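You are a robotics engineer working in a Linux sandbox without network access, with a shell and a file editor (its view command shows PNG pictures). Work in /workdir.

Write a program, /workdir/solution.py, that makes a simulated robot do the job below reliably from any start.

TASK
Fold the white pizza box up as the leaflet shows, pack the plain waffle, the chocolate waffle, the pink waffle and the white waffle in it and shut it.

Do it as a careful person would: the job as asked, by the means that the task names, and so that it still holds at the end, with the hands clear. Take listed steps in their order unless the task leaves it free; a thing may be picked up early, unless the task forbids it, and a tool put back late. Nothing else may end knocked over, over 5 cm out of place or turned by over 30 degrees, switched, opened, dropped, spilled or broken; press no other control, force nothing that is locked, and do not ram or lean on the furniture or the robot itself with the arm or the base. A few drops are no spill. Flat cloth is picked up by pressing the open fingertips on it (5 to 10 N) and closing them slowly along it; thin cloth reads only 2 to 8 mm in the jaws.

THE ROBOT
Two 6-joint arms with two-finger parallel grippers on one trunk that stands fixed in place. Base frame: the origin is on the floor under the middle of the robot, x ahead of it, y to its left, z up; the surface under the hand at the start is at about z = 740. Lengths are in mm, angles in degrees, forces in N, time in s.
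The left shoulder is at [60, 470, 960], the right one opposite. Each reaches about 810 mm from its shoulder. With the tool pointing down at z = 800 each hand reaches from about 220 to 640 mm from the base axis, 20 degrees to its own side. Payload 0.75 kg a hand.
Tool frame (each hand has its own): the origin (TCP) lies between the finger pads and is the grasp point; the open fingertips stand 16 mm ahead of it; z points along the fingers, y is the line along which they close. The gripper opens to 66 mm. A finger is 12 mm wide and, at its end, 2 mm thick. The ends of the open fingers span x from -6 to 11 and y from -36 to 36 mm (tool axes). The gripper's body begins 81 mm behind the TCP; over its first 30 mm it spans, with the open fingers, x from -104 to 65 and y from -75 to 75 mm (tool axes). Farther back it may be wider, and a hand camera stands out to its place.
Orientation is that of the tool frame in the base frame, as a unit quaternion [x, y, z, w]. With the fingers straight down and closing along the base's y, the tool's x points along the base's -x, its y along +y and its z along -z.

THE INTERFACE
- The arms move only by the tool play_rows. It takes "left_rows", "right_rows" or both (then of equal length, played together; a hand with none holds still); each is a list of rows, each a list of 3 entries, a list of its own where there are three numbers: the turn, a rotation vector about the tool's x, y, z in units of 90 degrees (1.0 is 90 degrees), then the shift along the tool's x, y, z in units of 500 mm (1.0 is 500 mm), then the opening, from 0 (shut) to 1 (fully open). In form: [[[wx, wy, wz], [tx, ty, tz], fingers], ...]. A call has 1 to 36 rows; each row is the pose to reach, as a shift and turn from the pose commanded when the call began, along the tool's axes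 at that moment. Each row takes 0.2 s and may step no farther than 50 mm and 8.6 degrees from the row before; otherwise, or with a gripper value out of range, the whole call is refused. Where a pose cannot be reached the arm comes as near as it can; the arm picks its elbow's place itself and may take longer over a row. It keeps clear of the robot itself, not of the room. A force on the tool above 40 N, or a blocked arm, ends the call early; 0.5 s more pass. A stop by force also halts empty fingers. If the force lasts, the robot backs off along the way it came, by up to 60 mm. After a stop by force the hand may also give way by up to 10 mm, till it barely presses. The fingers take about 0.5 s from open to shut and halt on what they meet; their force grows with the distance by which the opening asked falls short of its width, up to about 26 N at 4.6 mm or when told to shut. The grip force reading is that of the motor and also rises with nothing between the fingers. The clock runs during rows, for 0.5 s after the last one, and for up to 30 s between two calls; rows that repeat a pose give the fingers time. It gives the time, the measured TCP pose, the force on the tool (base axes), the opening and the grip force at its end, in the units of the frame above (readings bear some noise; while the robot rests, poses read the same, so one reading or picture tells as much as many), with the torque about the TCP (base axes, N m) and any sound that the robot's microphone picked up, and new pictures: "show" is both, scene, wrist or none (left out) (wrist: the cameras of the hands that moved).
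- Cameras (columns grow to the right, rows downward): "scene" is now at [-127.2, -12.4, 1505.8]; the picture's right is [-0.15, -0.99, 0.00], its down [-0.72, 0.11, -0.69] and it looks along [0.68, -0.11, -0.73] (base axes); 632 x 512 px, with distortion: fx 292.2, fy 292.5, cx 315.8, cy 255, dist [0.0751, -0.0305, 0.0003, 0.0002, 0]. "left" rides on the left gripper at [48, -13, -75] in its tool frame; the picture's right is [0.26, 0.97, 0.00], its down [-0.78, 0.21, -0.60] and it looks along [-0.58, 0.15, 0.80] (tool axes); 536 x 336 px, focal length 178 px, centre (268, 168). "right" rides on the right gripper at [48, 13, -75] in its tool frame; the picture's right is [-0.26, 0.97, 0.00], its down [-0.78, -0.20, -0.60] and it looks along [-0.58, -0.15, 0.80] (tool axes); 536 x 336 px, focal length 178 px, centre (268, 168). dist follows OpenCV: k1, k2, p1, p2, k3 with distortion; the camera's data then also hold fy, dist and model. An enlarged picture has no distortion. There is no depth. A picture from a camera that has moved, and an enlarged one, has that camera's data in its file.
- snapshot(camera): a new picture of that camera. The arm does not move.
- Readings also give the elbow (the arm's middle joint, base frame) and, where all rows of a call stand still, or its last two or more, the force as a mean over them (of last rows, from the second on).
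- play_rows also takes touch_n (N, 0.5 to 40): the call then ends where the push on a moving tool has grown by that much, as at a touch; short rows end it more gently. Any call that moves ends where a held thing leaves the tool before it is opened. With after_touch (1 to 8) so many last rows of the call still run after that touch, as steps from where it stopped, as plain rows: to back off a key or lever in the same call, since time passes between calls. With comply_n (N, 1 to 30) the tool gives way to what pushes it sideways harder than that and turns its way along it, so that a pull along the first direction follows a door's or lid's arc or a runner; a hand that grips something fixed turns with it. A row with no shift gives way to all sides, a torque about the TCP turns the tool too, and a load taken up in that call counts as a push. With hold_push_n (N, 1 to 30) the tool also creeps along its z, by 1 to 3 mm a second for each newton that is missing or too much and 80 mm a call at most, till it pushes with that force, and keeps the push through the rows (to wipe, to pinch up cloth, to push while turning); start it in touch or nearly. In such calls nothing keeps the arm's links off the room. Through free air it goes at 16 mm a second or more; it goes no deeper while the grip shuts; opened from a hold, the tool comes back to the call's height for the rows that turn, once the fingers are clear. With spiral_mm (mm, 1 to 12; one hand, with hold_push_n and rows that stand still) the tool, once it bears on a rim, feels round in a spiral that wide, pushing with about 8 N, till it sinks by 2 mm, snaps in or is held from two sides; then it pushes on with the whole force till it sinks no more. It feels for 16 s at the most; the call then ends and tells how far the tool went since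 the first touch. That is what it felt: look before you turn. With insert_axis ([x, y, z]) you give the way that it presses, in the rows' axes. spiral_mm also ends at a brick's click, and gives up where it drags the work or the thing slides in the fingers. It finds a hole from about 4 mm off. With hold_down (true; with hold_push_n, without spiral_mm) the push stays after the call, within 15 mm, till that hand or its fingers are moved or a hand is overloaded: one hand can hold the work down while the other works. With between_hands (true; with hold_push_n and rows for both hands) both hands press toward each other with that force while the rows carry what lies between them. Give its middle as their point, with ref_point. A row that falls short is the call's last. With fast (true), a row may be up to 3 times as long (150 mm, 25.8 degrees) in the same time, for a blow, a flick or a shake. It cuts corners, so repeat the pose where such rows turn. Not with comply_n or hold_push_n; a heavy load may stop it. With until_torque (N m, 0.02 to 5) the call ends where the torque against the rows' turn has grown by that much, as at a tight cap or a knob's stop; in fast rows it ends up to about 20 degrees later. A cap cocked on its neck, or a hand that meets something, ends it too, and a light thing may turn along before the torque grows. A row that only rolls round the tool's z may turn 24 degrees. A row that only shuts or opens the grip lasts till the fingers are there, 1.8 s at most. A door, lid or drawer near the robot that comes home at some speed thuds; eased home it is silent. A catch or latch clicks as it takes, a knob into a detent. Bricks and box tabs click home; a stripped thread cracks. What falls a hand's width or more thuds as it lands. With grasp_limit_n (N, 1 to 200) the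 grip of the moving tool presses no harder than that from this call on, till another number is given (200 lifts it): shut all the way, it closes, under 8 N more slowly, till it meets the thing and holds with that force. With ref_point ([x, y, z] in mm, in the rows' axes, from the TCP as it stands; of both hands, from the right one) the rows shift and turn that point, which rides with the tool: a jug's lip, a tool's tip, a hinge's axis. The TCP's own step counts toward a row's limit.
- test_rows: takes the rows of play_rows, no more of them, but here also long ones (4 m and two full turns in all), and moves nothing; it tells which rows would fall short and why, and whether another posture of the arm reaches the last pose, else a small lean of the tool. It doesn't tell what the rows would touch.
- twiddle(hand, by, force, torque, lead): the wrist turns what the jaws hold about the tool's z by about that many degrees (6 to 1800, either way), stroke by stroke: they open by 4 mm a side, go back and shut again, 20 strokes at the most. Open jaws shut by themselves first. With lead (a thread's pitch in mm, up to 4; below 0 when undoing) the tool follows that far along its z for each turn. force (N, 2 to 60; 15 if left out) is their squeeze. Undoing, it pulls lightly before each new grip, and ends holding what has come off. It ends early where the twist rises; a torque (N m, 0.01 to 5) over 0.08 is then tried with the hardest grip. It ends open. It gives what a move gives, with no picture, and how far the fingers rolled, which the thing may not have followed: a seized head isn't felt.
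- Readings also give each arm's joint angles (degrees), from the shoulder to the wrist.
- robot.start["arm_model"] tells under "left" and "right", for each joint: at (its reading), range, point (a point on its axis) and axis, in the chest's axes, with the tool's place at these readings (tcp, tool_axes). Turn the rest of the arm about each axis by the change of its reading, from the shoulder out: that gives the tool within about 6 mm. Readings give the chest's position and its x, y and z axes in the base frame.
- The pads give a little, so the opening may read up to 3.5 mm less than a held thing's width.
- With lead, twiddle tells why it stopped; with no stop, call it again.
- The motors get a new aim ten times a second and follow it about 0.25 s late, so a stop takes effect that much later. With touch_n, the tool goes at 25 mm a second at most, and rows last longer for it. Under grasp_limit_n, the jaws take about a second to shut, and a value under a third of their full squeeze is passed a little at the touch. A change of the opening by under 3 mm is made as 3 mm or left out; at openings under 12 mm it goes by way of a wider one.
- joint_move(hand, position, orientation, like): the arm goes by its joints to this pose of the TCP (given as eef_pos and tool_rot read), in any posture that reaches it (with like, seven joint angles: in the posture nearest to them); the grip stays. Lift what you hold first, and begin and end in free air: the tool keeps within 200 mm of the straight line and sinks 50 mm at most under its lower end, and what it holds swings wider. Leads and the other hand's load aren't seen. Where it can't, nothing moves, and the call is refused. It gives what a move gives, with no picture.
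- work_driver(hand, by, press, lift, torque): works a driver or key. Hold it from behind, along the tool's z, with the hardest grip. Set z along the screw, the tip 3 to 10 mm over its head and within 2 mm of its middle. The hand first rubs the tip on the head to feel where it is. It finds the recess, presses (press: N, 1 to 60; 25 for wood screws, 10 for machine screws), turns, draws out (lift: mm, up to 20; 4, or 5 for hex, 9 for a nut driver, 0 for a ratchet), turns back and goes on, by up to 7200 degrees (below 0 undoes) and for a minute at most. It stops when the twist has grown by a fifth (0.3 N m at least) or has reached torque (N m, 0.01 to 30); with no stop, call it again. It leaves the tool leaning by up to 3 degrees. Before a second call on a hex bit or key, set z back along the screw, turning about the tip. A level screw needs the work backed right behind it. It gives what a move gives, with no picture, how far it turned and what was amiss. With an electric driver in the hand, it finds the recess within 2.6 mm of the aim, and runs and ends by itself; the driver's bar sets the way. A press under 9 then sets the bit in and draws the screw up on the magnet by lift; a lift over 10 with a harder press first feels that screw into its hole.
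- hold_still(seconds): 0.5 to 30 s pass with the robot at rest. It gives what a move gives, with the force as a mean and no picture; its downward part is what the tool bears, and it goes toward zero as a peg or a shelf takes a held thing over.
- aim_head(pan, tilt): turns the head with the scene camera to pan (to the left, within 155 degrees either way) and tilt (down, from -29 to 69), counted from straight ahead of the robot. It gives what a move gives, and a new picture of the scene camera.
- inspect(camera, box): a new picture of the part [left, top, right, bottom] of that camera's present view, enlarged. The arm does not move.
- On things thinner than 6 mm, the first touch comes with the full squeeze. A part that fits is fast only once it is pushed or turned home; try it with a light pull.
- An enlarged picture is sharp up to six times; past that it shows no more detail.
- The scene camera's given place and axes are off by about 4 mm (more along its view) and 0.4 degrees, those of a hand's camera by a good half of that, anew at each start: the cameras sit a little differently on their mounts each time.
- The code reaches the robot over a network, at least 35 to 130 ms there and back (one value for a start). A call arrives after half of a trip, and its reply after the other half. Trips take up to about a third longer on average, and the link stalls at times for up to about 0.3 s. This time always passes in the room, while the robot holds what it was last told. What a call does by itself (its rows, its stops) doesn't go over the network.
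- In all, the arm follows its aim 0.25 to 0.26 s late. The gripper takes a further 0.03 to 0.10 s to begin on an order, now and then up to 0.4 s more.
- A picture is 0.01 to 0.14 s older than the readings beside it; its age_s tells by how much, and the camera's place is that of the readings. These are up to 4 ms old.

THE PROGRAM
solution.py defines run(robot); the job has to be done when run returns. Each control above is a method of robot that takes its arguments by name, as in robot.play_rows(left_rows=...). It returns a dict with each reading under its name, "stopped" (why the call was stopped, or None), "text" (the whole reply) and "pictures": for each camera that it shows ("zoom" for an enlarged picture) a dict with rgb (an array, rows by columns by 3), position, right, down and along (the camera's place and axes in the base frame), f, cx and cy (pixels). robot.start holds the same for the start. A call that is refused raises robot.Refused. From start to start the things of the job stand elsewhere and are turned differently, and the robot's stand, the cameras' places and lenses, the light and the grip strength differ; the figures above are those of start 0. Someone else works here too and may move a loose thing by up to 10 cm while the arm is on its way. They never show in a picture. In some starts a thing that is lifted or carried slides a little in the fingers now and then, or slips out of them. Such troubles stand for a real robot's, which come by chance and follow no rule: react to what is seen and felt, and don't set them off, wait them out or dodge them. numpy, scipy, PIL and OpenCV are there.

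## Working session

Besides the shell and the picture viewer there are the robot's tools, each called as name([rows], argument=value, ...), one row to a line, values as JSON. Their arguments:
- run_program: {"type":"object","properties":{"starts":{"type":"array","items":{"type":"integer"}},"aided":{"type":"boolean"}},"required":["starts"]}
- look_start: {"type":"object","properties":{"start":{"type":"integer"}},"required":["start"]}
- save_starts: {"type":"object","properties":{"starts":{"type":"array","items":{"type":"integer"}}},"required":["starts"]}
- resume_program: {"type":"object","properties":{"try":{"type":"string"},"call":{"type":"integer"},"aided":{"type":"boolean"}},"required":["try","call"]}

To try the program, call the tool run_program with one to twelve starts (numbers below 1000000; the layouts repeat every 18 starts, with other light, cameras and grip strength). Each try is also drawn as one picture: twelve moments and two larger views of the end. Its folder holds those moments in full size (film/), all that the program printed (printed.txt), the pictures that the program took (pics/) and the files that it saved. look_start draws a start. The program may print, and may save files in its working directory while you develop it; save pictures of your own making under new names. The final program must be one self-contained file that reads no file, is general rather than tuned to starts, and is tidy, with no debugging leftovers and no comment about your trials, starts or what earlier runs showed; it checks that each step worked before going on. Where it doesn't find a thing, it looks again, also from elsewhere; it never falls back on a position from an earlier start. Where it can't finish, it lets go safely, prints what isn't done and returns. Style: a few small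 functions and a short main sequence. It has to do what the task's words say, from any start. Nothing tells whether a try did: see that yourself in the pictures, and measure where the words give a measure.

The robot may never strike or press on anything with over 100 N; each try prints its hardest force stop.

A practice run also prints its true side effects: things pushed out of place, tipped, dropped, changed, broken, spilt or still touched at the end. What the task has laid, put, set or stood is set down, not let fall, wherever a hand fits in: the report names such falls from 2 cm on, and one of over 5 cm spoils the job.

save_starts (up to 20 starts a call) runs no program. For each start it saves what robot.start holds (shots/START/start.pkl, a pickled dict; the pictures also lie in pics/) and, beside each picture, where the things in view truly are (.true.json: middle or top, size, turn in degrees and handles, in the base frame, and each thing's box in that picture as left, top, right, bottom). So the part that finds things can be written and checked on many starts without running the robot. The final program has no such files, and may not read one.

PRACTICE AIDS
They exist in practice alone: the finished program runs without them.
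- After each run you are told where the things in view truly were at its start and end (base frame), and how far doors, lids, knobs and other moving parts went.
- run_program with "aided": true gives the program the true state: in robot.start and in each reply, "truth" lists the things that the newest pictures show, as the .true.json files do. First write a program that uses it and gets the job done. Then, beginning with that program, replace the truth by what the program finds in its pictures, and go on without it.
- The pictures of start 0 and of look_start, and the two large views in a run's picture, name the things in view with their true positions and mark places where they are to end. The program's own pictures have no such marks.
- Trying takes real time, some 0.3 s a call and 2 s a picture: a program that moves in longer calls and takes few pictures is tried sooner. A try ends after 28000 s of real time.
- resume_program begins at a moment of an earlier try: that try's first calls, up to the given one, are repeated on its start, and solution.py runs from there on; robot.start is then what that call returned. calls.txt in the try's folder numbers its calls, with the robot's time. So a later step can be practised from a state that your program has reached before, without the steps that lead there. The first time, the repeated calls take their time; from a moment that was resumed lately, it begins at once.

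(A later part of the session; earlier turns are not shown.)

View /tmp/a.png

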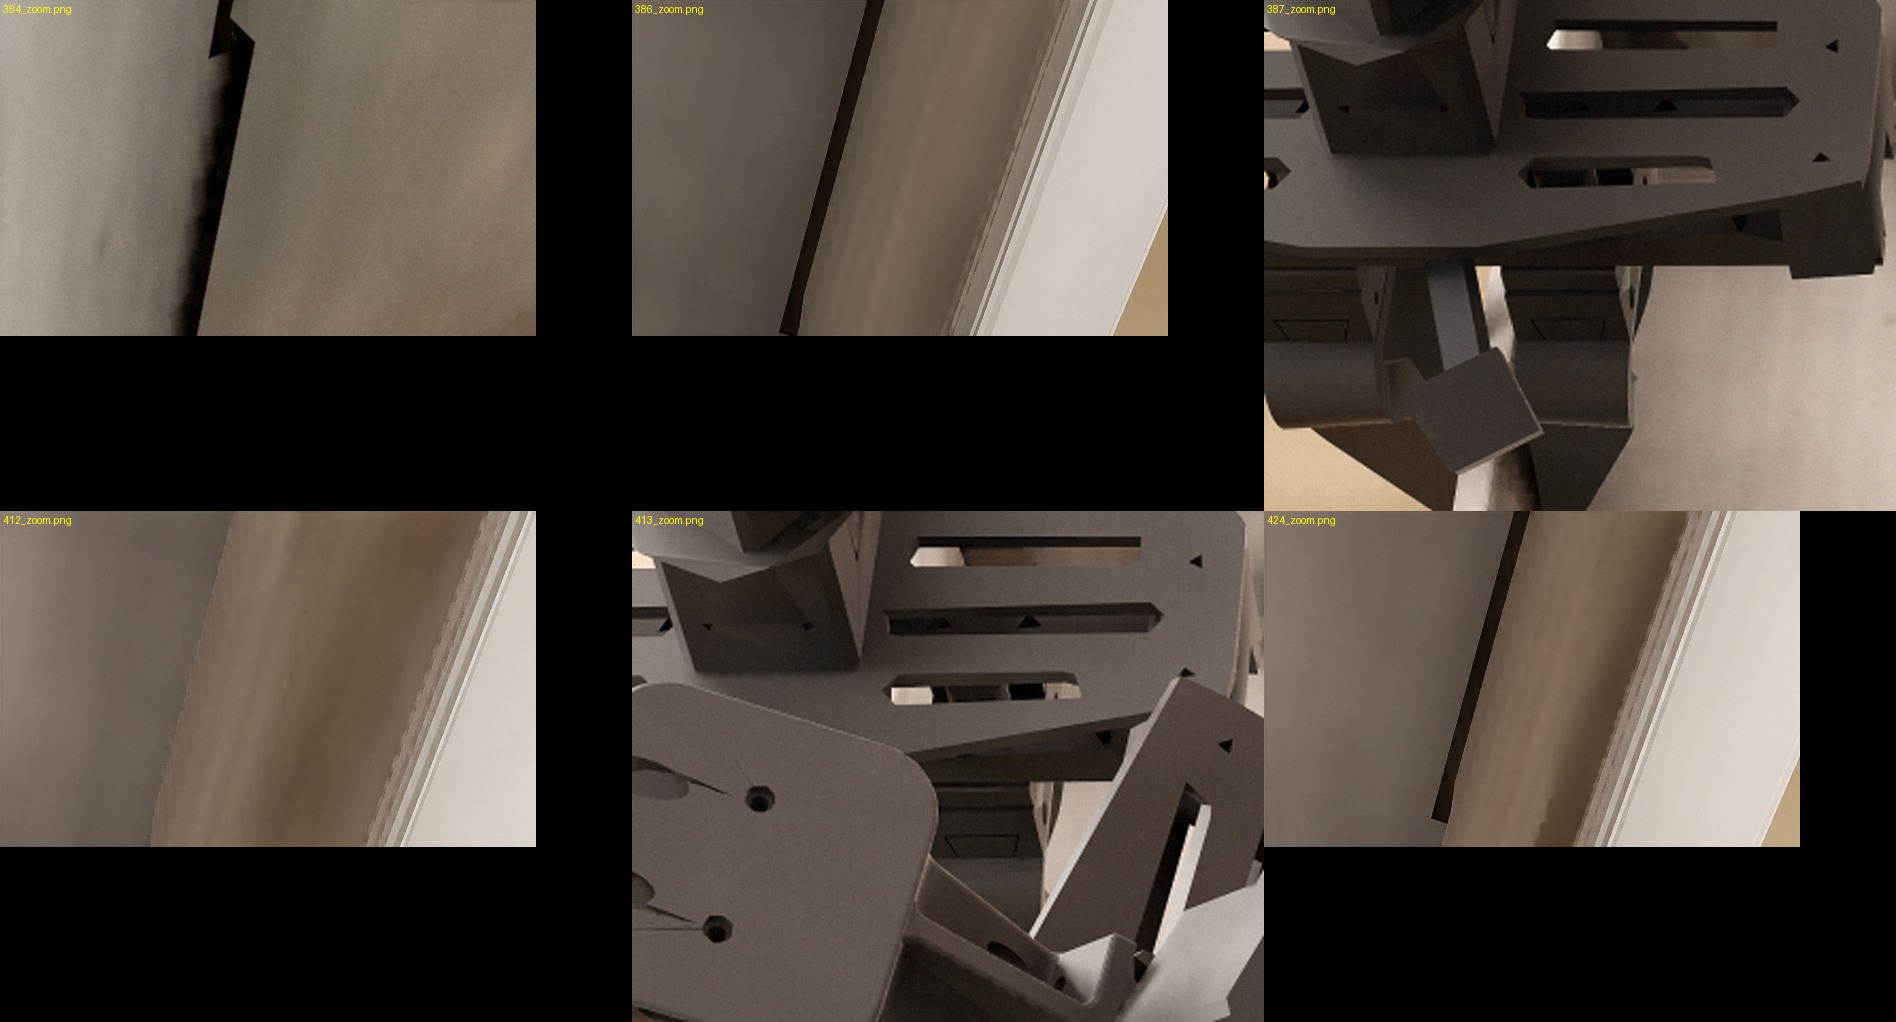

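```bash
cd /workdir && ls && ls dev && wc -l dev/*.py && cat mk.sh
```

```text
__pycache__
calfit.py
dev
dry.py
idfit.py
kfit.py
lib.py
mk.sh
mont.py
ov.py
pics
pnp.py
rect.py
runs
shots
solution.py
start0
arm.py
base.py
blank.py
box.py
calib.py
cam.py
dbg.py
e1.py
e10.py
e11.py
e12.py
e13.py
e14.py
e15.py
e16.py
e17.py
e18.py
e19.py
e2.py
e3.py
e4.py
e5.py
e6.py
e7.py
e8.py
e9.py
exp.py
fit.py
geo.py
kin.py
look.py
moves.py
plan.py
  201 dev/arm.py
   60 dev/base.py
   67 dev/blank.py
  172 dev/box.py
   89 dev/calib.py
   66 dev/cam.py
   90 dev/dbg.py
   15 dev/e1.py
   66 dev/e10.py
   32 dev/e11.py
   15 dev/e12.py
   25 dev/e13.py
   20 dev/e14.py
   14 dev/e15.py
   20 dev/e16.py
   32 dev/e17.py
   23 dev/e18.py
   31 dev/e19.py
   19 dev/e2.py
   22 dev/e3.py
   31 dev/e4.py
   40 dev/e5.py
   18 dev/e6.py
   19 dev/e7.py
   25 dev/e8.py
   45 dev/e9.py
   14 dev/exp.py
    3 dev/fit.py
   74 dev/geo.py
   22 dev/kin.py
   17 dev/look.py
  171 dev/moves.py
   87 dev/plan.py
 1645 total
#!/bin/bash
cd /workdir; cat $(for f in "$@"; do echo dev/$f.py; done) > solution.py; python3 -m py_compile solution.py; date
```

```bash
cd /workdir && cat dev/geo.py dev/cam.py dev/arm.py
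```

```text
"""Folds the pizza box as its leaflet shows, packs the four waffles and shuts the lid.

Lengths are in mm, angles in degrees. The box frame has its origin on the table under the middle of
the box's floor, x across the box and y from the front wall toward the lid.
"""
import copy
from itertools import product

import cv2
import numpy as np
from scipy.ndimage import gaussian_filter, map_coordinates
from scipy.optimize import least_squares
from scipy.spatial.transform import Rotation

TABLE = 740.0
CARD = 3.0
X, Y, UP = np.eye(3)


class Trouble(Exception):
    """A step that could not be finished."""


# ---------------------------------------------------------------- geometry

def vec(*values):
    return np.array(values, float)


def unit(v):
    return np.asarray(v, float) / np.linalg.norm(v, axis=-1, keepdims=True)


def capped(v, most):
    return v * min(1, most / (np.linalg.norm(v) + 1e-9))


def spin(degrees):
    return Rotation.from_rotvec(degrees, degrees=True).as_matrix()


def spin_of(R):
    return Rotation.from_matrix(R).as_rotvec(degrees=True)


def turn(axis, degrees):
    (x, y, z), c, s = axis, np.cos(np.radians(degrees)), np.sin(np.radians(degrees))
    return c * np.eye(3) + s * np.array([[0, -z, y], [z, 0, -x], [-y, x, 0]]) + (1 - c) * np.outer(axis, axis)


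def wrap(degrees):
    return (degrees + 180) % 360 - 180


def polar(degrees):
    return np.cos(np.radians(degrees)), np.sin(np.radians(degrees))


def bearing(v):
    return np.degrees(np.arctan2(v[1], v[0]))


def attitude(along, closing):
    """The tool orientation whose fingers point `along` and close as nearly as may be along `closing`."""
    z = unit(along)
    y = unit(closing - np.dot(closing, z) * z)
    return np.column_stack([np.cross(y, z), y, z])


def leaning(toward, lean, roll=0):
    """Fingers leaning from straight down toward a bearing, closing across it but for the roll."""
    return turn(UP, toward) @ turn(Y, 180 - lean) @ turn(UP, roll)


# ---------------------------------------------------------------- cameras

class View:
    """A picture with its camera."""

    def __init__(self, picture):
        self.rgb = picture["rgb"]
        self.place = vec(*picture["position"])
        self.axes = np.column_stack([picture[k] for k in ("right", "down", "along")])
        self.focal = vec(picture["f"], picture.get("fy", picture["f"]))
        self.centre = vec(picture["cx"], picture["cy"])
        self.bend = (0, 0) if picture.get("dist") is None else picture["dist"][:2]
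        self.size = vec(*self.rgb.shape[1::-1])
        self.light = gaussian_filter(np.log(self.rgb[..., 2] + 15.0), 0.7)
        self.paleness = self.light - 0.6 * gaussian_filter(np.log(self.rgb[..., 0] + 15.0), 0.7)

    def seen_from(self, place, axes):
        other = copy.copy(self)
        other.place, other.axes = place, axes
        return other

    def nudged(self, by):
        return self.seen_from(self.place + by[:3], spin(by[3:]) @ self.axes)

    def pixel(self, points):
        d = (points - self.place) @ self.axes
        xy = d[..., :2] / np.maximum(d[..., 2:], 1)
        r2 = (xy ** 2).sum(-1, keepdims=True)
        return xy * (1 + self.bend[0] * r2 + self.bend[1] * r2 ** 2) * self.focal + self.centre

    def shows(self, pixels, margin=3):
        return ((pixels > margin) & (pixels < self.size - 1 - margin)).all(-1)

    def from_above(self, xs, ys, z):
        """The picture laid out on the level plane at height z, rows along xs and columns along ys."""
        grid = np.stack(np.broadcast_arrays(xs[:, None], ys[None], z), -1)
        return cv2.remap(self.rgb, self.pixel(grid).astype(np.float32), None, cv2.INTER_LINEAR)

    def normals(self, points, along, outward):
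        """Where points of edges lie in the picture, and the way across each edge there."""
        at = self.pixel(points)
        tangent = unit(self.pixel(points + 0.5 * along) - at + 1e-9)
        across = tangent[:, ::-1] * [1, -1]
        side = np.sign(((self.pixel(points + 0.5 * outward) - at) * across).sum(1, keepdims=True))
        return at, across * side

    def edges(self, at, across, reach, image=None):
        """The nearby places where the picture falls from light to dark, and which of them were found."""
        steps = np.linspace(-reach, reach, 33)
        line = at[:, None] + across[:, None] * steps[:, None]
        image = self.light if image is None else image
        drop = sample(image, line - 0.8 * across[:, None]) - sample(image, line + 0.8 * across[:, None])
        lit = np.exp(sample(self.light, line - 2 * across[:, None]))
        best = (drop * lit ** 1.5).argmax(1)
        each = np.arange(len(at))
        return line[each, best], (drop[each, best] > 0.04) & (best > 0) & (best < 32) & self.shows(at)


def sample(image, pixels):
    return map_coordinates(image, [pixels[..., 1], pixels[..., 0]], order=1, mode="nearest")


def misses(view, points, found, across):
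    return ((view.pixel(points) - found) * across).sum(1)




# ---------------------------------------------------------------- the arms

FLANGE = np.array([[0, 0, 1.0], [0, 1, 0], [-1, 0, 0]])
STIFFNESS = vec(2.0, 5.5, 4.0, 0.7, 2.7, 0.5) * 1000 * np.radians(1)    # of the joints, N mm per square degree
OPEN = 66.0
FREE = np.zeros(3)


def fingertip(finger=0, width=0.0):
    """The middle of a finger's end in the tool frame; finger is -1 or 1, or 0 for both when shut."""
    return vec(2.5, finger * width / 2, 14.8)


def droop(R):
    """How far the lowest corner of a finger's end lies under that end's middle."""
    return 5 * abs(R[2, 0]) + 1.2 * abs(R[2, 1])


class Arm:
    """One arm. Its motors' joint angles give the true pose once `error` is known."""

    def __init__(self, name, start):
        self.name = name
        self.side = 1 if name == "right" else -1
        self.shoulder = vec(60, -470 * self.side, 960)
        self.error = np.zeros(18)    # joint offsets; shift and tilt of the shoulder; shift and turn of the camera
        self.read(start)
        self.told = self.motor_pose(self.q)
        self.aim = (*self.pose(), self.width, FREE)
        camera, (p, R) = View(start["pictures"][name]), self.told
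        self.mount = R.T @ (camera.place - p), R.T @ camera.axes

    def read(self, reply):
        get = lambda key: reply[f"{self.name}_{key}"]
        angles = np.delete(get("joint angles"), 2)
        q = self.motor_joints(vec(*get("eef_pos")), Rotation.from_quat(get("tool_rot")).as_matrix(), angles)
        self.q = angles if q is None else q
        self.force, self.width = vec(*get("ft_force")), get("gripper_width")

    def motor_pose(self, q):
        upper = turn(UP, self.side * q[0]) @ turn(Y, q[1])
        fore = upper @ turn(Y, q[2] - 90)
        R = fore @ turn(X, self.side * q[3]) @ turn(Y, q[4]) @ turn(X, self.side * q[5]) @ FLANGE
        return self.shoulder + upper @ vec(60, 0, 300) + 300 * fore[:, 0] + 200 * R[:, 2], R

    def motor_joints(self, p, R, like):
        wrist = p - 200 * R[:, 2] - self.shoulder
        span, upper, fore = np.linalg.norm(wrist), np.hypot(60, 300), 300
        if span > upper + fore - 1:
            return None
        rise = bearing((np.hypot(*wrist[:2]), wrist[2]))
        corner = lambda a, b: np.degrees(np.arccos((a * a + span * span - b * b) / (2 * a * span)))
        lift, pitch = bearing((60, 300)) - rise - corner(upper, fore), corner(fore, upper) - rise
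        M = (turn(UP, bearing(wrist)) @ turn(Y, pitch)).T @ R @ FLANGE.T
        bend = np.degrees(np.arccos(np.clip(M[0, 0], -1, 1)))
        twist, roll = self.side * bearing((-M[2, 0], M[1, 0])), self.side * bearing((M[0, 2], M[0, 1]))
        arm = self.side * bearing(wrist), lift, pitch + 90 - lift
        both = vec(*arm, twist, bend, roll), vec(*arm, wrap(twist + 180), -bend, wrap(roll + 180))
        return min(both, key=lambda q: np.abs(q - like)[3:5].sum())

    def pose(self, q=None, error=None):
        """The true pose of the tool at these motor angles."""
        e = self.error if error is None else error
        p, R = self.motor_pose((self.q if q is None else q) + e[:6])
        tilt = spin(e[9:12])
        return self.shoulder + e[6:9] + tilt @ (p - self.shoulder), tilt @ R

    def joints(self, p, R, like=vec(0, 0, 90, 0, 60, 0)):
        """The motor angles for a true pose, or None where the arm cannot take it."""
        back = spin(self.error[9:12]).T
        q = self.motor_joints(self.shoulder + back @ (p - self.shoulder - self.error[6:9]), back @ R, like)
        if q is None or q[1] > 68 or q[2] < 20 or q[4] > 122 or np.abs(q[[3, 5]]).max() > 168:
            return None
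        return q - self.error[:6]

    def camera(self, view, q=None, error=None):
        """A picture of the hand's camera, seen from where that camera truly is."""
        e = self.error if error is None else error
        p, R = self.pose(q, e)
        return view.seen_from(p + R @ (self.mount[0] + e[12:15]), R @ self.mount[1] @ spin(e[15:]))

    def yielding(self, q):
        """How far each joint sags under the arm's weight, and the play that its friction leaves."""
        fore = turn(Y, q[1] + q[2] - 90)
        hand = 1.025 * (fore @ turn(X, q[3]) @ turn(Y, q[4]))[0, 0]
        elbow = 4.25 * fore[0, 0] + hand
        shoulder = elbow + 7.0 * np.sin(np.radians(q[1] + 11.3))
        return (vec(0, 0.125 * shoulder + 0.042, 0.251 * elbow - 0.572, 0, 0.11 * hand, 0),
                vec(0.122, 0.261 + 0.066 * shoulder, 0.729 - 0.082 * elbow, 0.17, 0.19, 0.156))

    def levers(self, q):
        """How far the fingertips go for a degree of each joint."""
        tips = np.array([p + R @ fingertip() for p, R in map(self.motor_pose, q + np.eye(7, 6) * 0.1)])
        return (tips[:6] - tips[6]) / 0.1

    def bracing(self, q, push):
        """How far beyond these angles the joints have to be asked for the fingertips to give this push."""
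        return self.levers(q) @ push / STIFFNESS if push.any() else 0

    def tip(self):
        p, R = self.pose()
        return p + R @ fingertip()

    def lag(self):
        return self.aim[0] + self.aim[1] @ fingertip() - self.tip()

    def lacking(self):
        """The further push that would make up for the fingertips' lag."""
        levers = self.levers(self.q)
        return np.linalg.solve(levers.T @ (levers / STIFFNESS[:, None]), self.lag())

    def rows(self, steps):
        """Rows that lead the tool through true poses, each asked beyond the joints' sag and play."""
        (p0, R0), q = self.told, self.q
        sag, play = self.yielding(q)
        asked = self.motor_joints(p0, R0, q)
        lead = np.clip((asked + sag - q) / play, -1, 1) if asked is not None else 0
        rows = []
        for p, R, width, push in steps:
            before, q = q, self.joints(p, R, q)
            if q is None:
                raise Trouble(f"the {self.name} arm cannot reach {p.round()}")
            sag, play = self.yielding(q)
            q = q + self.bracing(q, push)
            lead = np.clip(lead + (q - before) / 0.12, -1, 1)
            p1, R1 = self.motor_pose(q - sag + lead * play)
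            rows.append([(spin_of(R0.T @ R1) / 90).tolist(), (R0.T @ (p1 - p0) / 500).tolist(), width / OPEN])
        return rows, (p1, R1)

    def steps(self, *waypoints, pace=25):
        """Waypoints (place, orientation, opening, push; None keeps it) cut into steps of `pace` mm at the most."""
        steps, last = [], self.aim
        for waypoint in waypoints:
            goal = [old if new is None else new for old, new in zip(last, (*waypoint, None, None, None, None))]
            swing = spin_of(last[1].T @ goal[1])
            count = int(max(np.linalg.norm(goal[0] - last[0]) / pace, np.linalg.norm(swing) / min(5, pace),
                            np.linalg.norm(goal[3] - last[3]) / 8) + 0.999)
            for t in np.arange(1, max(count, 1) + 1) / max(count, 1):
                steps.append((last[0] + t * (goal[0] - last[0]), last[1] @ spin(t * swing),
                              float(last[2] + t * (goal[2] - last[2])), last[3] + t * (goal[3] - last[3])))
            last = goal
        return steps


class Rig:
    """The robot with its two arms and its head."""

    def __init__(self, robot):
        self.robot = robot
        self.arms = self.left, self.right = Arm("left", robot.start), Arm("right", robot.start)
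        self.scene = View(robot.start["pictures"]["scene"])
        self.head_error = np.zeros(6)
        self.reply = robot.start

    def other(self, arm):
        return self.left if arm is self.right else self.right

    def call(self, control, **arguments):
        self.reply = getattr(self.robot, control)(**arguments)
        for arm in self.arms if "left_eef_pos" in self.reply else ():
            arm.read(self.reply)
        return self.reply

    def jump(self, arm, p, R):
        """Goes through free air by the joints."""
        q = arm.joints(p, R)
        if q is None:
            raise Trouble(f"the {arm.name} arm cannot reach {p.round()}")
        told = arm.motor_pose(q - arm.yielding(q)[0])
        self.call("joint_move", hand=arm.name, position=told[0].tolist(),
                  orientation=Rotation.from_matrix(told[1]).as_quat().tolist(), like=np.insert(q, 2, 0).tolist())
        arm.told, arm.aim = told, (p, R, arm.aim[2], FREE)

    def play(self, paths, **options):
        """Plays steps of one arm or both; gives why they were stopped, or None."""
        length = max(map(len, paths.values()))
        for first in range(0, length, 36):
            parts = {arm: (path + path[-1:] * length)[first:min(first + 36, length)] for arm, path in paths.items()}
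            plans = {arm: arm.rows(part) for arm, part in parts.items()}
            stopped = self.call("play_rows", **{arm.name + "_rows": plan[0] for arm, plan in plans.items()},
                                **options)["stopped"]
            for arm, part in parts.items():
                arm.told = arm.motor_pose(arm.q) if stopped else plans[arm][1]
                arm.aim = (*arm.pose(), part[-1][2], FREE) if stopped else part[-1]
            if stopped:
                return stopped

    def move(self, arm, *waypoints, pace=25, **options):
        return self.play({arm: arm.steps(*waypoints, pace=pace)}, **options)

    def glance(self, arm):
        return arm.camera(View(self.call("snapshot", camera=arm.name)["pictures"][arm.name]))

    def zoom(self, points, margin=8):
        """An enlarged scene picture that holds these points."""
        pixels = self.scene.pixel(np.asarray(points))
        box = np.r_[np.maximum(pixels.min(0) - margin, 0), np.minimum(pixels.max(0) + margin, self.scene.size)]
        view = View(self.call("inspect", camera="scene", box=[int(v) for v in box])["pictures"]["zoom"])
        return view.nudged(self.head_error)
```

```bash
cd /workdir && cat dev/box.py dev/look.py dev/plan.py
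```

```text
# ---------------------------------------------------------------- the box as hinged panels

def mirrored(half):
    return half + [(-x, y) for x, y in half[::-1]]


# name: the panel it hangs on, a point of the crease, the way out from the crease, and the corners on the flat blank
PANELS = {
    "floor": (None, None, None, mirrored([(106.5, -79), (106.5, 79)])),
    "front": ("floor", (0, -79), (0, -1), mirrored([(108, -129), (108, -79)])),
    "ledge": ("front", (0, -129), (0, -1), mirrored([(104, -135.5), (104, -129)])),
    "liner": ("ledge", (0, -135.5), (0, -1), mirrored([(101.5, -183.5), (104, -135.5)])),
    "back": ("floor", (0, 79), (0, 1), mirrored([(107, 79), (107, 129.3)])),
    "lid": ("back", (0, 129.3), (0, 1), mirrored([(102.4, 129.3), (102.4, 277.2)])),
    "flap": ("lid", (0, 277.2), (0, 1), mirrored([(97.5, 277.2), (86, 317.8)])),
}
for hand, s in (("right ", 1), ("left ", -1)):
    for name, parent, crease, outward, corners in (
            ("side", "floor", (106.5, 0), (1, 0), [(106.5, -75.7), (157, -75.7), (157, 75.7), (106.5, 75.7)]),
            ("front ear", hand + "side", (125, -75.7), (0, -1),
             [(110, -75.7), (110, -135.4), (145, -135.4), (155, -115.4), (155, -75.7)]),
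            ("back ear", hand + "side", (125, 75.7), (0, 1), [(110, 75.7), (155, 75.7), (155, 113), (145, 133), (110, 133)]),
            ("wing", "lid", (102.4, 218), (1, 0),
             [(102.4, 136), (110, 137), (120, 143), (132, 158), (144.5, 182), (144.5, 254), (102.4, 270)])):
        PANELS[hand + name] = (parent, (s * crease[0], crease[1]), (s * outward[0], outward[1]),
                               [(s * x, y) for x, y in corners[::s]])


class Box:
    """Where the box stands (x, y, yaw) and how far each panel is folded."""

    def __init__(self, pose, **folds):
        self.pose = vec(*pose)
        self.folds = dict.fromkeys(PANELS, 0.0) | folds

    def frame(self, name="floor"):
        """The turn and shift that take a panel from the flat blank to where it is."""
        parent, crease, outward, _ = PANELS[name]
        if parent is None:
            return turn(UP, self.pose[2]), vec(*self.pose[:2], TABLE)
        (R, t), pivot = self.frame(parent), vec(*crease, CARD / 2)
        fold = turn((outward[1], -outward[0], 0), self.folds[name])
        return R @ fold, t + R @ (pivot - fold @ pivot)

    def point(self, points, name="floor"):
        R, t = self.frame(name)
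        return np.asarray(points, float) @ R.T + t

    def way(self, direction, name="floor"):
        return self.frame(name)[0] @ direction

    def crease(self, name, along=0):
        """A point of a panel's crease, the way out along the unfolded panel, and the way that it folds."""
        parent, at, outward, _ = PANELS[name]
        out, up = self.way(vec(*outward, 0), parent), self.way(UP, parent)
        return self.point((*at, CARD / 2), parent) + along * np.cross(out, up), out, up

    def rims(self):
        return np.concatenate([self.point(RIMS[name][0][::3], name) for name in PANELS])

    def changed(self, names, by):
        """The box shifted and turned by the first three numbers, the named panels folded on by the others."""
        return Box(self.pose + by[:3], **self.folds | {name: self.folds[name] + d for name, d in zip(names, by[3:])})

    def pale(self, eye, rays):
        """Which rays from the eye end on a face of the card, not on a cut edge, in a slot or beside the box."""
        nearest, pale = np.full(len(rays), np.inf), np.zeros(len(rays), bool)
        for name, (normals, bounds, covered) in SOLIDS.items():
            R, t = self.frame(name)
            start, ways = R.T @ (eye - t), rays @ R
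            rate = ways @ normals.T + 1e-12
            meet = (bounds - normals @ start) / rate
            entry = np.where(rate < 0, meet, -np.inf)
            depth = entry.max(1)
            hit = (depth < np.where(rate > 0, meet, np.inf).min(1)) & (depth < nearest) & (depth > 0)
            x, y, _ = (start + depth[:, None] * ways).T
            slot = (name == "floor") & (np.abs(np.abs(x) - 59) < 18) & (np.abs(y + 72.35) < 2.35)
            nearest[hit], pale[hit] = depth[hit], (covered[entry.argmax(1)] & ~slot)[hit]
        return pale


def solid(name):
    """The planes that bound a panel, and which of them are covered with paper."""
    corners = np.array(PANELS[name][3], float)
    sides = np.roll(corners, -1, 0) - corners
    outward = unit(sides[:, ::-1] * (1, -1))
    joined = [any(cv2.pointPolygonTest(np.float32(other[3]), tuple(point), False) > 0 for other in PANELS.values())
              for point in corners + sides / 2 + outward]
    return (np.vstack([np.column_stack([outward, np.zeros(len(corners))]), UP, -UP]),
            np.r_[(outward * corners).sum(1), CARD, 0], np.array(joined + [True, True]))


def both_rims(name):
    """Points on the rims of both faces of a panel, and the directions along the rims."""
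    parts = [rim(np.array(PANELS[name][3], float))] + [rim(slot, 3) for slot in SLOTS if name == "floor"]
    points, along, _ = map(np.concatenate, zip(*parts))
    return np.vstack([points, points - CARD * UP]), np.vstack([along, along])


SOLIDS = {name: solid(name) for name in PANELS}
RIMS = {name: both_rims(name) for name in PANELS}


def outline(view, box, names=PANELS):
    """The rim points where pale card should end in the picture: panel by panel, and their pixels and ways out."""
    owner = np.concatenate([[name] * len(RIMS[name][0]) for name in names])
    flat = np.concatenate([RIMS[name][0] for name in names])
    points = np.concatenate([box.point(RIMS[name][0], name) for name in names])
    along = np.concatenate([RIMS[name][1] @ box.frame(name)[0].T for name in names])
    aside = np.cross(along, unit(points - view.place))
    before, beyond = (box.pale(view.place, points + step * unit(aside) - view.place) for step in (-0.4, 0.4))
    at, across = view.normals(points, along, np.where(before[:, None], aside, -aside))
    keep = (before != beyond) & view.shows(at) & (np.linalg.norm(aside, axis=1) > 0.3)
    return owner[keep], flat[keep], at[keep], across[keep]


def contrast(view, at, across, span=1.5):
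    fall = sample(view.paleness, at - span * across) - sample(view.paleness, at + span * across)
    return np.clip(fall / 0.2, 0, 1)


def placed_on(box, owner, flat):
    points = np.empty_like(flat)
    for name in set(owner):
        points[owner == name] = box.point(flat[owner == name], name)
    return points


def riders(name):
    """A panel and all that hang on it."""
    return [name] + [far for near, panel in PANELS.items() if panel[0] == name for far in riders(near)]


def scan_fold(view, box, name, angles):
    """The angle among these at which the panel's edges are best seen."""
    def support(angle):
        _, _, at, across = outline(view, Box(box.pose, **box.folds | {name: angle}), riders(name))
        return (contrast(view, at, across, 2) - 0.3).sum()
    return max(angles, key=support)


def scan_pose(view, box, shift, yaw):
    """The pose within these bounds at which the box's edges are best seen."""
    owner, flat, at, across = outline(view, box)
    points = (placed_on(box, owner, flat) - (*box.pose[:2], 0))[::3]
    shifts = np.array([(x, y, 0) for x, y in product(np.arange(-shift, shift + 1, 4.0), repeat=2)])

    def support(by):
        moved = points @ turn(UP, by).T + (*box.pose[:2], 0) + shifts[:, None]
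        scores = contrast(view, view.pixel(moved), across[::3] @ turn(UP, by)[:2, :2], 3.5).sum(1)
        return scores.max(), (*shifts[scores.argmax(), :2], by)
    return box.pose + max(map(support, np.arange(-yaw, yaw + 0.1, 1.5)))[1]


def fit_box(view, box):
    """The box that best lies on the picture's edges, and the share of its edges that are seen there."""
    names = [name for name in PANELS if abs(box.folds[name]) > 3]
    guess = box
    for reach in (6, 3, 2):
        owner, flat, at, across = outline(view, box)
        found, ok = view.edges(at, across, reach, view.paleness)
        so_far = np.array([box.folds[name] - guess.folds[name] for name in names])

        def residuals(by):
            points = placed_on(box.changed(names, by), owner[ok], flat[ok])
            return np.r_[misses(view, points, found[ok], across[ok]), (by[3:] + so_far) / 12]
        fit = least_squares(residuals, np.zeros(3 + len(names)), loss="soft_l1" if reach > 3 else "cauchy", f_scale=0.6,
                            max_nfev=8)
        box = box.changed(names, fit.x)
    return box, (np.abs(fit.fun[:ok.sum()]) < 1.2).sum() / max(len(at), 1)


def look(rig, box, **unsure):
    """Brings the box up to date from a picture; `unsure` gives the angles to try for panels that have just moved."""
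    for arm in rig.arms:
        park(rig, arm)
    for shift, yaw in ((16, 6), (112, 30)):
        view = rig.zoom(box.rims(), 12 + shift / 2)
        seen = Box(scan_pose(view, box, shift, yaw), **box.folds)
        for name, angles in unsure.items():
            seen.folds[name] = scan_fold(view, seen, name, angles)
        seen, share = fit_box(view, seen)
        compare(rig, seen, share)
        if share > 0.6:
            box.pose, box.folds = seen.pose, seen.folds
            return
    raise Trouble("the box cannot be made out")


# ---------------------------------------------------------------- choosing how a hand comes at its work

HAND = np.array([(0, 0, -55, 28), (0, 52, -97, 24), (0, -52, -97, 24), (0, 0, -105, 38), (-72, 0, -100, 34),
                 (46, 0, -92, 22), (-30, 0, -140, 40), (0, 0, -150, 40), (0, 0, -200, 42)], float)
PLATFORM = vec(180, 833)    # the front and the top of the robot's own body


def bulk(arm, p, R, q):
    """The hand and the forearm as balls (x, y, z, radius)."""
    upper = turn(UP, arm.side * q[0]) @ turn(Y, q[1])
    elbow, wrist = arm.shoulder + upper @ vec(60, 0, 300), p - 200 * R[:, 2]
    forearm = [(*(wrist + t * (elbow - wrist)), 40) for t in (0.2, 0.4, 0.6)]
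    return np.vstack([np.column_stack([p + HAND[:, :3] @ R.T, HAND[:, 3]]), forearm])


def bulk_along(arm, poses):
    return np.vstack([bulk(arm, p, R, arm.joints(p, R)) for p, R, *_ in poses])


def gap(balls, others):
    return (np.linalg.norm(balls[:, None, :3] - others[:, :3], axis=2) - balls[:, 3:] - others[:, 3]).min()


def awkwardness(arm, poses, card=None, other=None):
    """How hard the poses are on the arm, and how near they bring it to the robot, the card and the other arm."""
    joints = [arm.joints(p, R) for p, R, *_ in poses]
    if any(q is None for q in joints):
        return np.inf
    low, high = np.min(joints, 0), np.abs(joints).max(0)
    balls = np.vstack([bulk(arm, p, R, q) for (p, R, *_), q in zip(poses, joints)])
    beyond = np.maximum(balls[:, [0, 2]] - PLATFORM, 0)
    wanting = [3 * (22 - low[4]), 62 - low[2], high[5] - 130, high[3] - 90, high[4] - 105,
               6 * (18 - (np.linalg.norm(beyond, axis=1) - balls[:, 3]).min()),
               4 * (TABLE + 15 - (balls[:, 2] - balls[:, 3]).min())]
    if card is not None:
        wanting.append(3 * (8 - gap(balls, np.column_stack([card, np.zeros(len(card))]))))
    if other is not None:
        wanting.append(2 * (35 - gap(balls, other)))
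    return np.maximum(wanting, 0).sum()


def easiest(choices, cost):
    """The choice that costs least."""
    price, choice = min(((cost(*choice), choice) for choice in choices), key=lambda pair: pair[0])
    print('   easiest', round(price), [c if np.isscalar(c) else '.' for c in choice])
    if price > 200:
        raise Trouble("no way for the hand to get there")
    return choice


def tip_at(point, R):
    """The pose with the shut fingertips at a point, or as low as they come over the card there."""
    return vec(*point[:2], max(point[2], TABLE + CARD + droop(R))) - R @ fingertip(), R


SLANTS = [vec(x, y, 1) for x, y in product(np.tan(np.radians(np.arange(-44, 45, 11))), repeat=2) if np.hypot(x, y) < 1.1]


def approach(arm, box, points, behind=None, other=None):
    """Poses of the shut hand along points, leaning by the vectors `behind` (degrees) if it can, and their cost."""
    card, each = box.rims(), np.arange(len(points))
    keys = np.unique(np.linspace(0, each[-1], 2 if behind is None else 4).round().astype(int))

    def cost(k, slant, closing):
        upright = 0.25 * np.degrees(np.arccos(unit(slant)[2]))
        back = 0 if behind is None else sum(max(0, np.linalg.norm(b) - np.degrees(np.arctan(slant @ unit(b))))
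                                           for b in behind[k] if b.any())
        return upright + back + awkwardness(arm, [tip_at(points[k], attitude(-slant, closing))], card, other)

    def course(closing):
        chosen = np.array([min(SLANTS, key=lambda slant: cost(k, slant, closing)) for k in keys])
        slants = np.column_stack([np.interp(each, keys, part) for part in chosen.T])
        return (max(cost(k, slants[k], closing) for k in each),
                [tip_at(point, attitude(-slant, closing)) for point, slant in zip(points, slants)])
    return min((course(box.way(d)) for d in (X, -X, Y, -Y)), key=lambda option: option[0])


def cheapest(options):
    """Of options (cost, ...), the rest of the one that costs least."""
    options = list(options)
    cost, *best = min(options, key=lambda option: option[0])
    print('   costs', [round(min(o[0], 999)) for o in options][:12])
    if cost > 200:
        raise Trouble("no way for the hand to get there")
    return best
```

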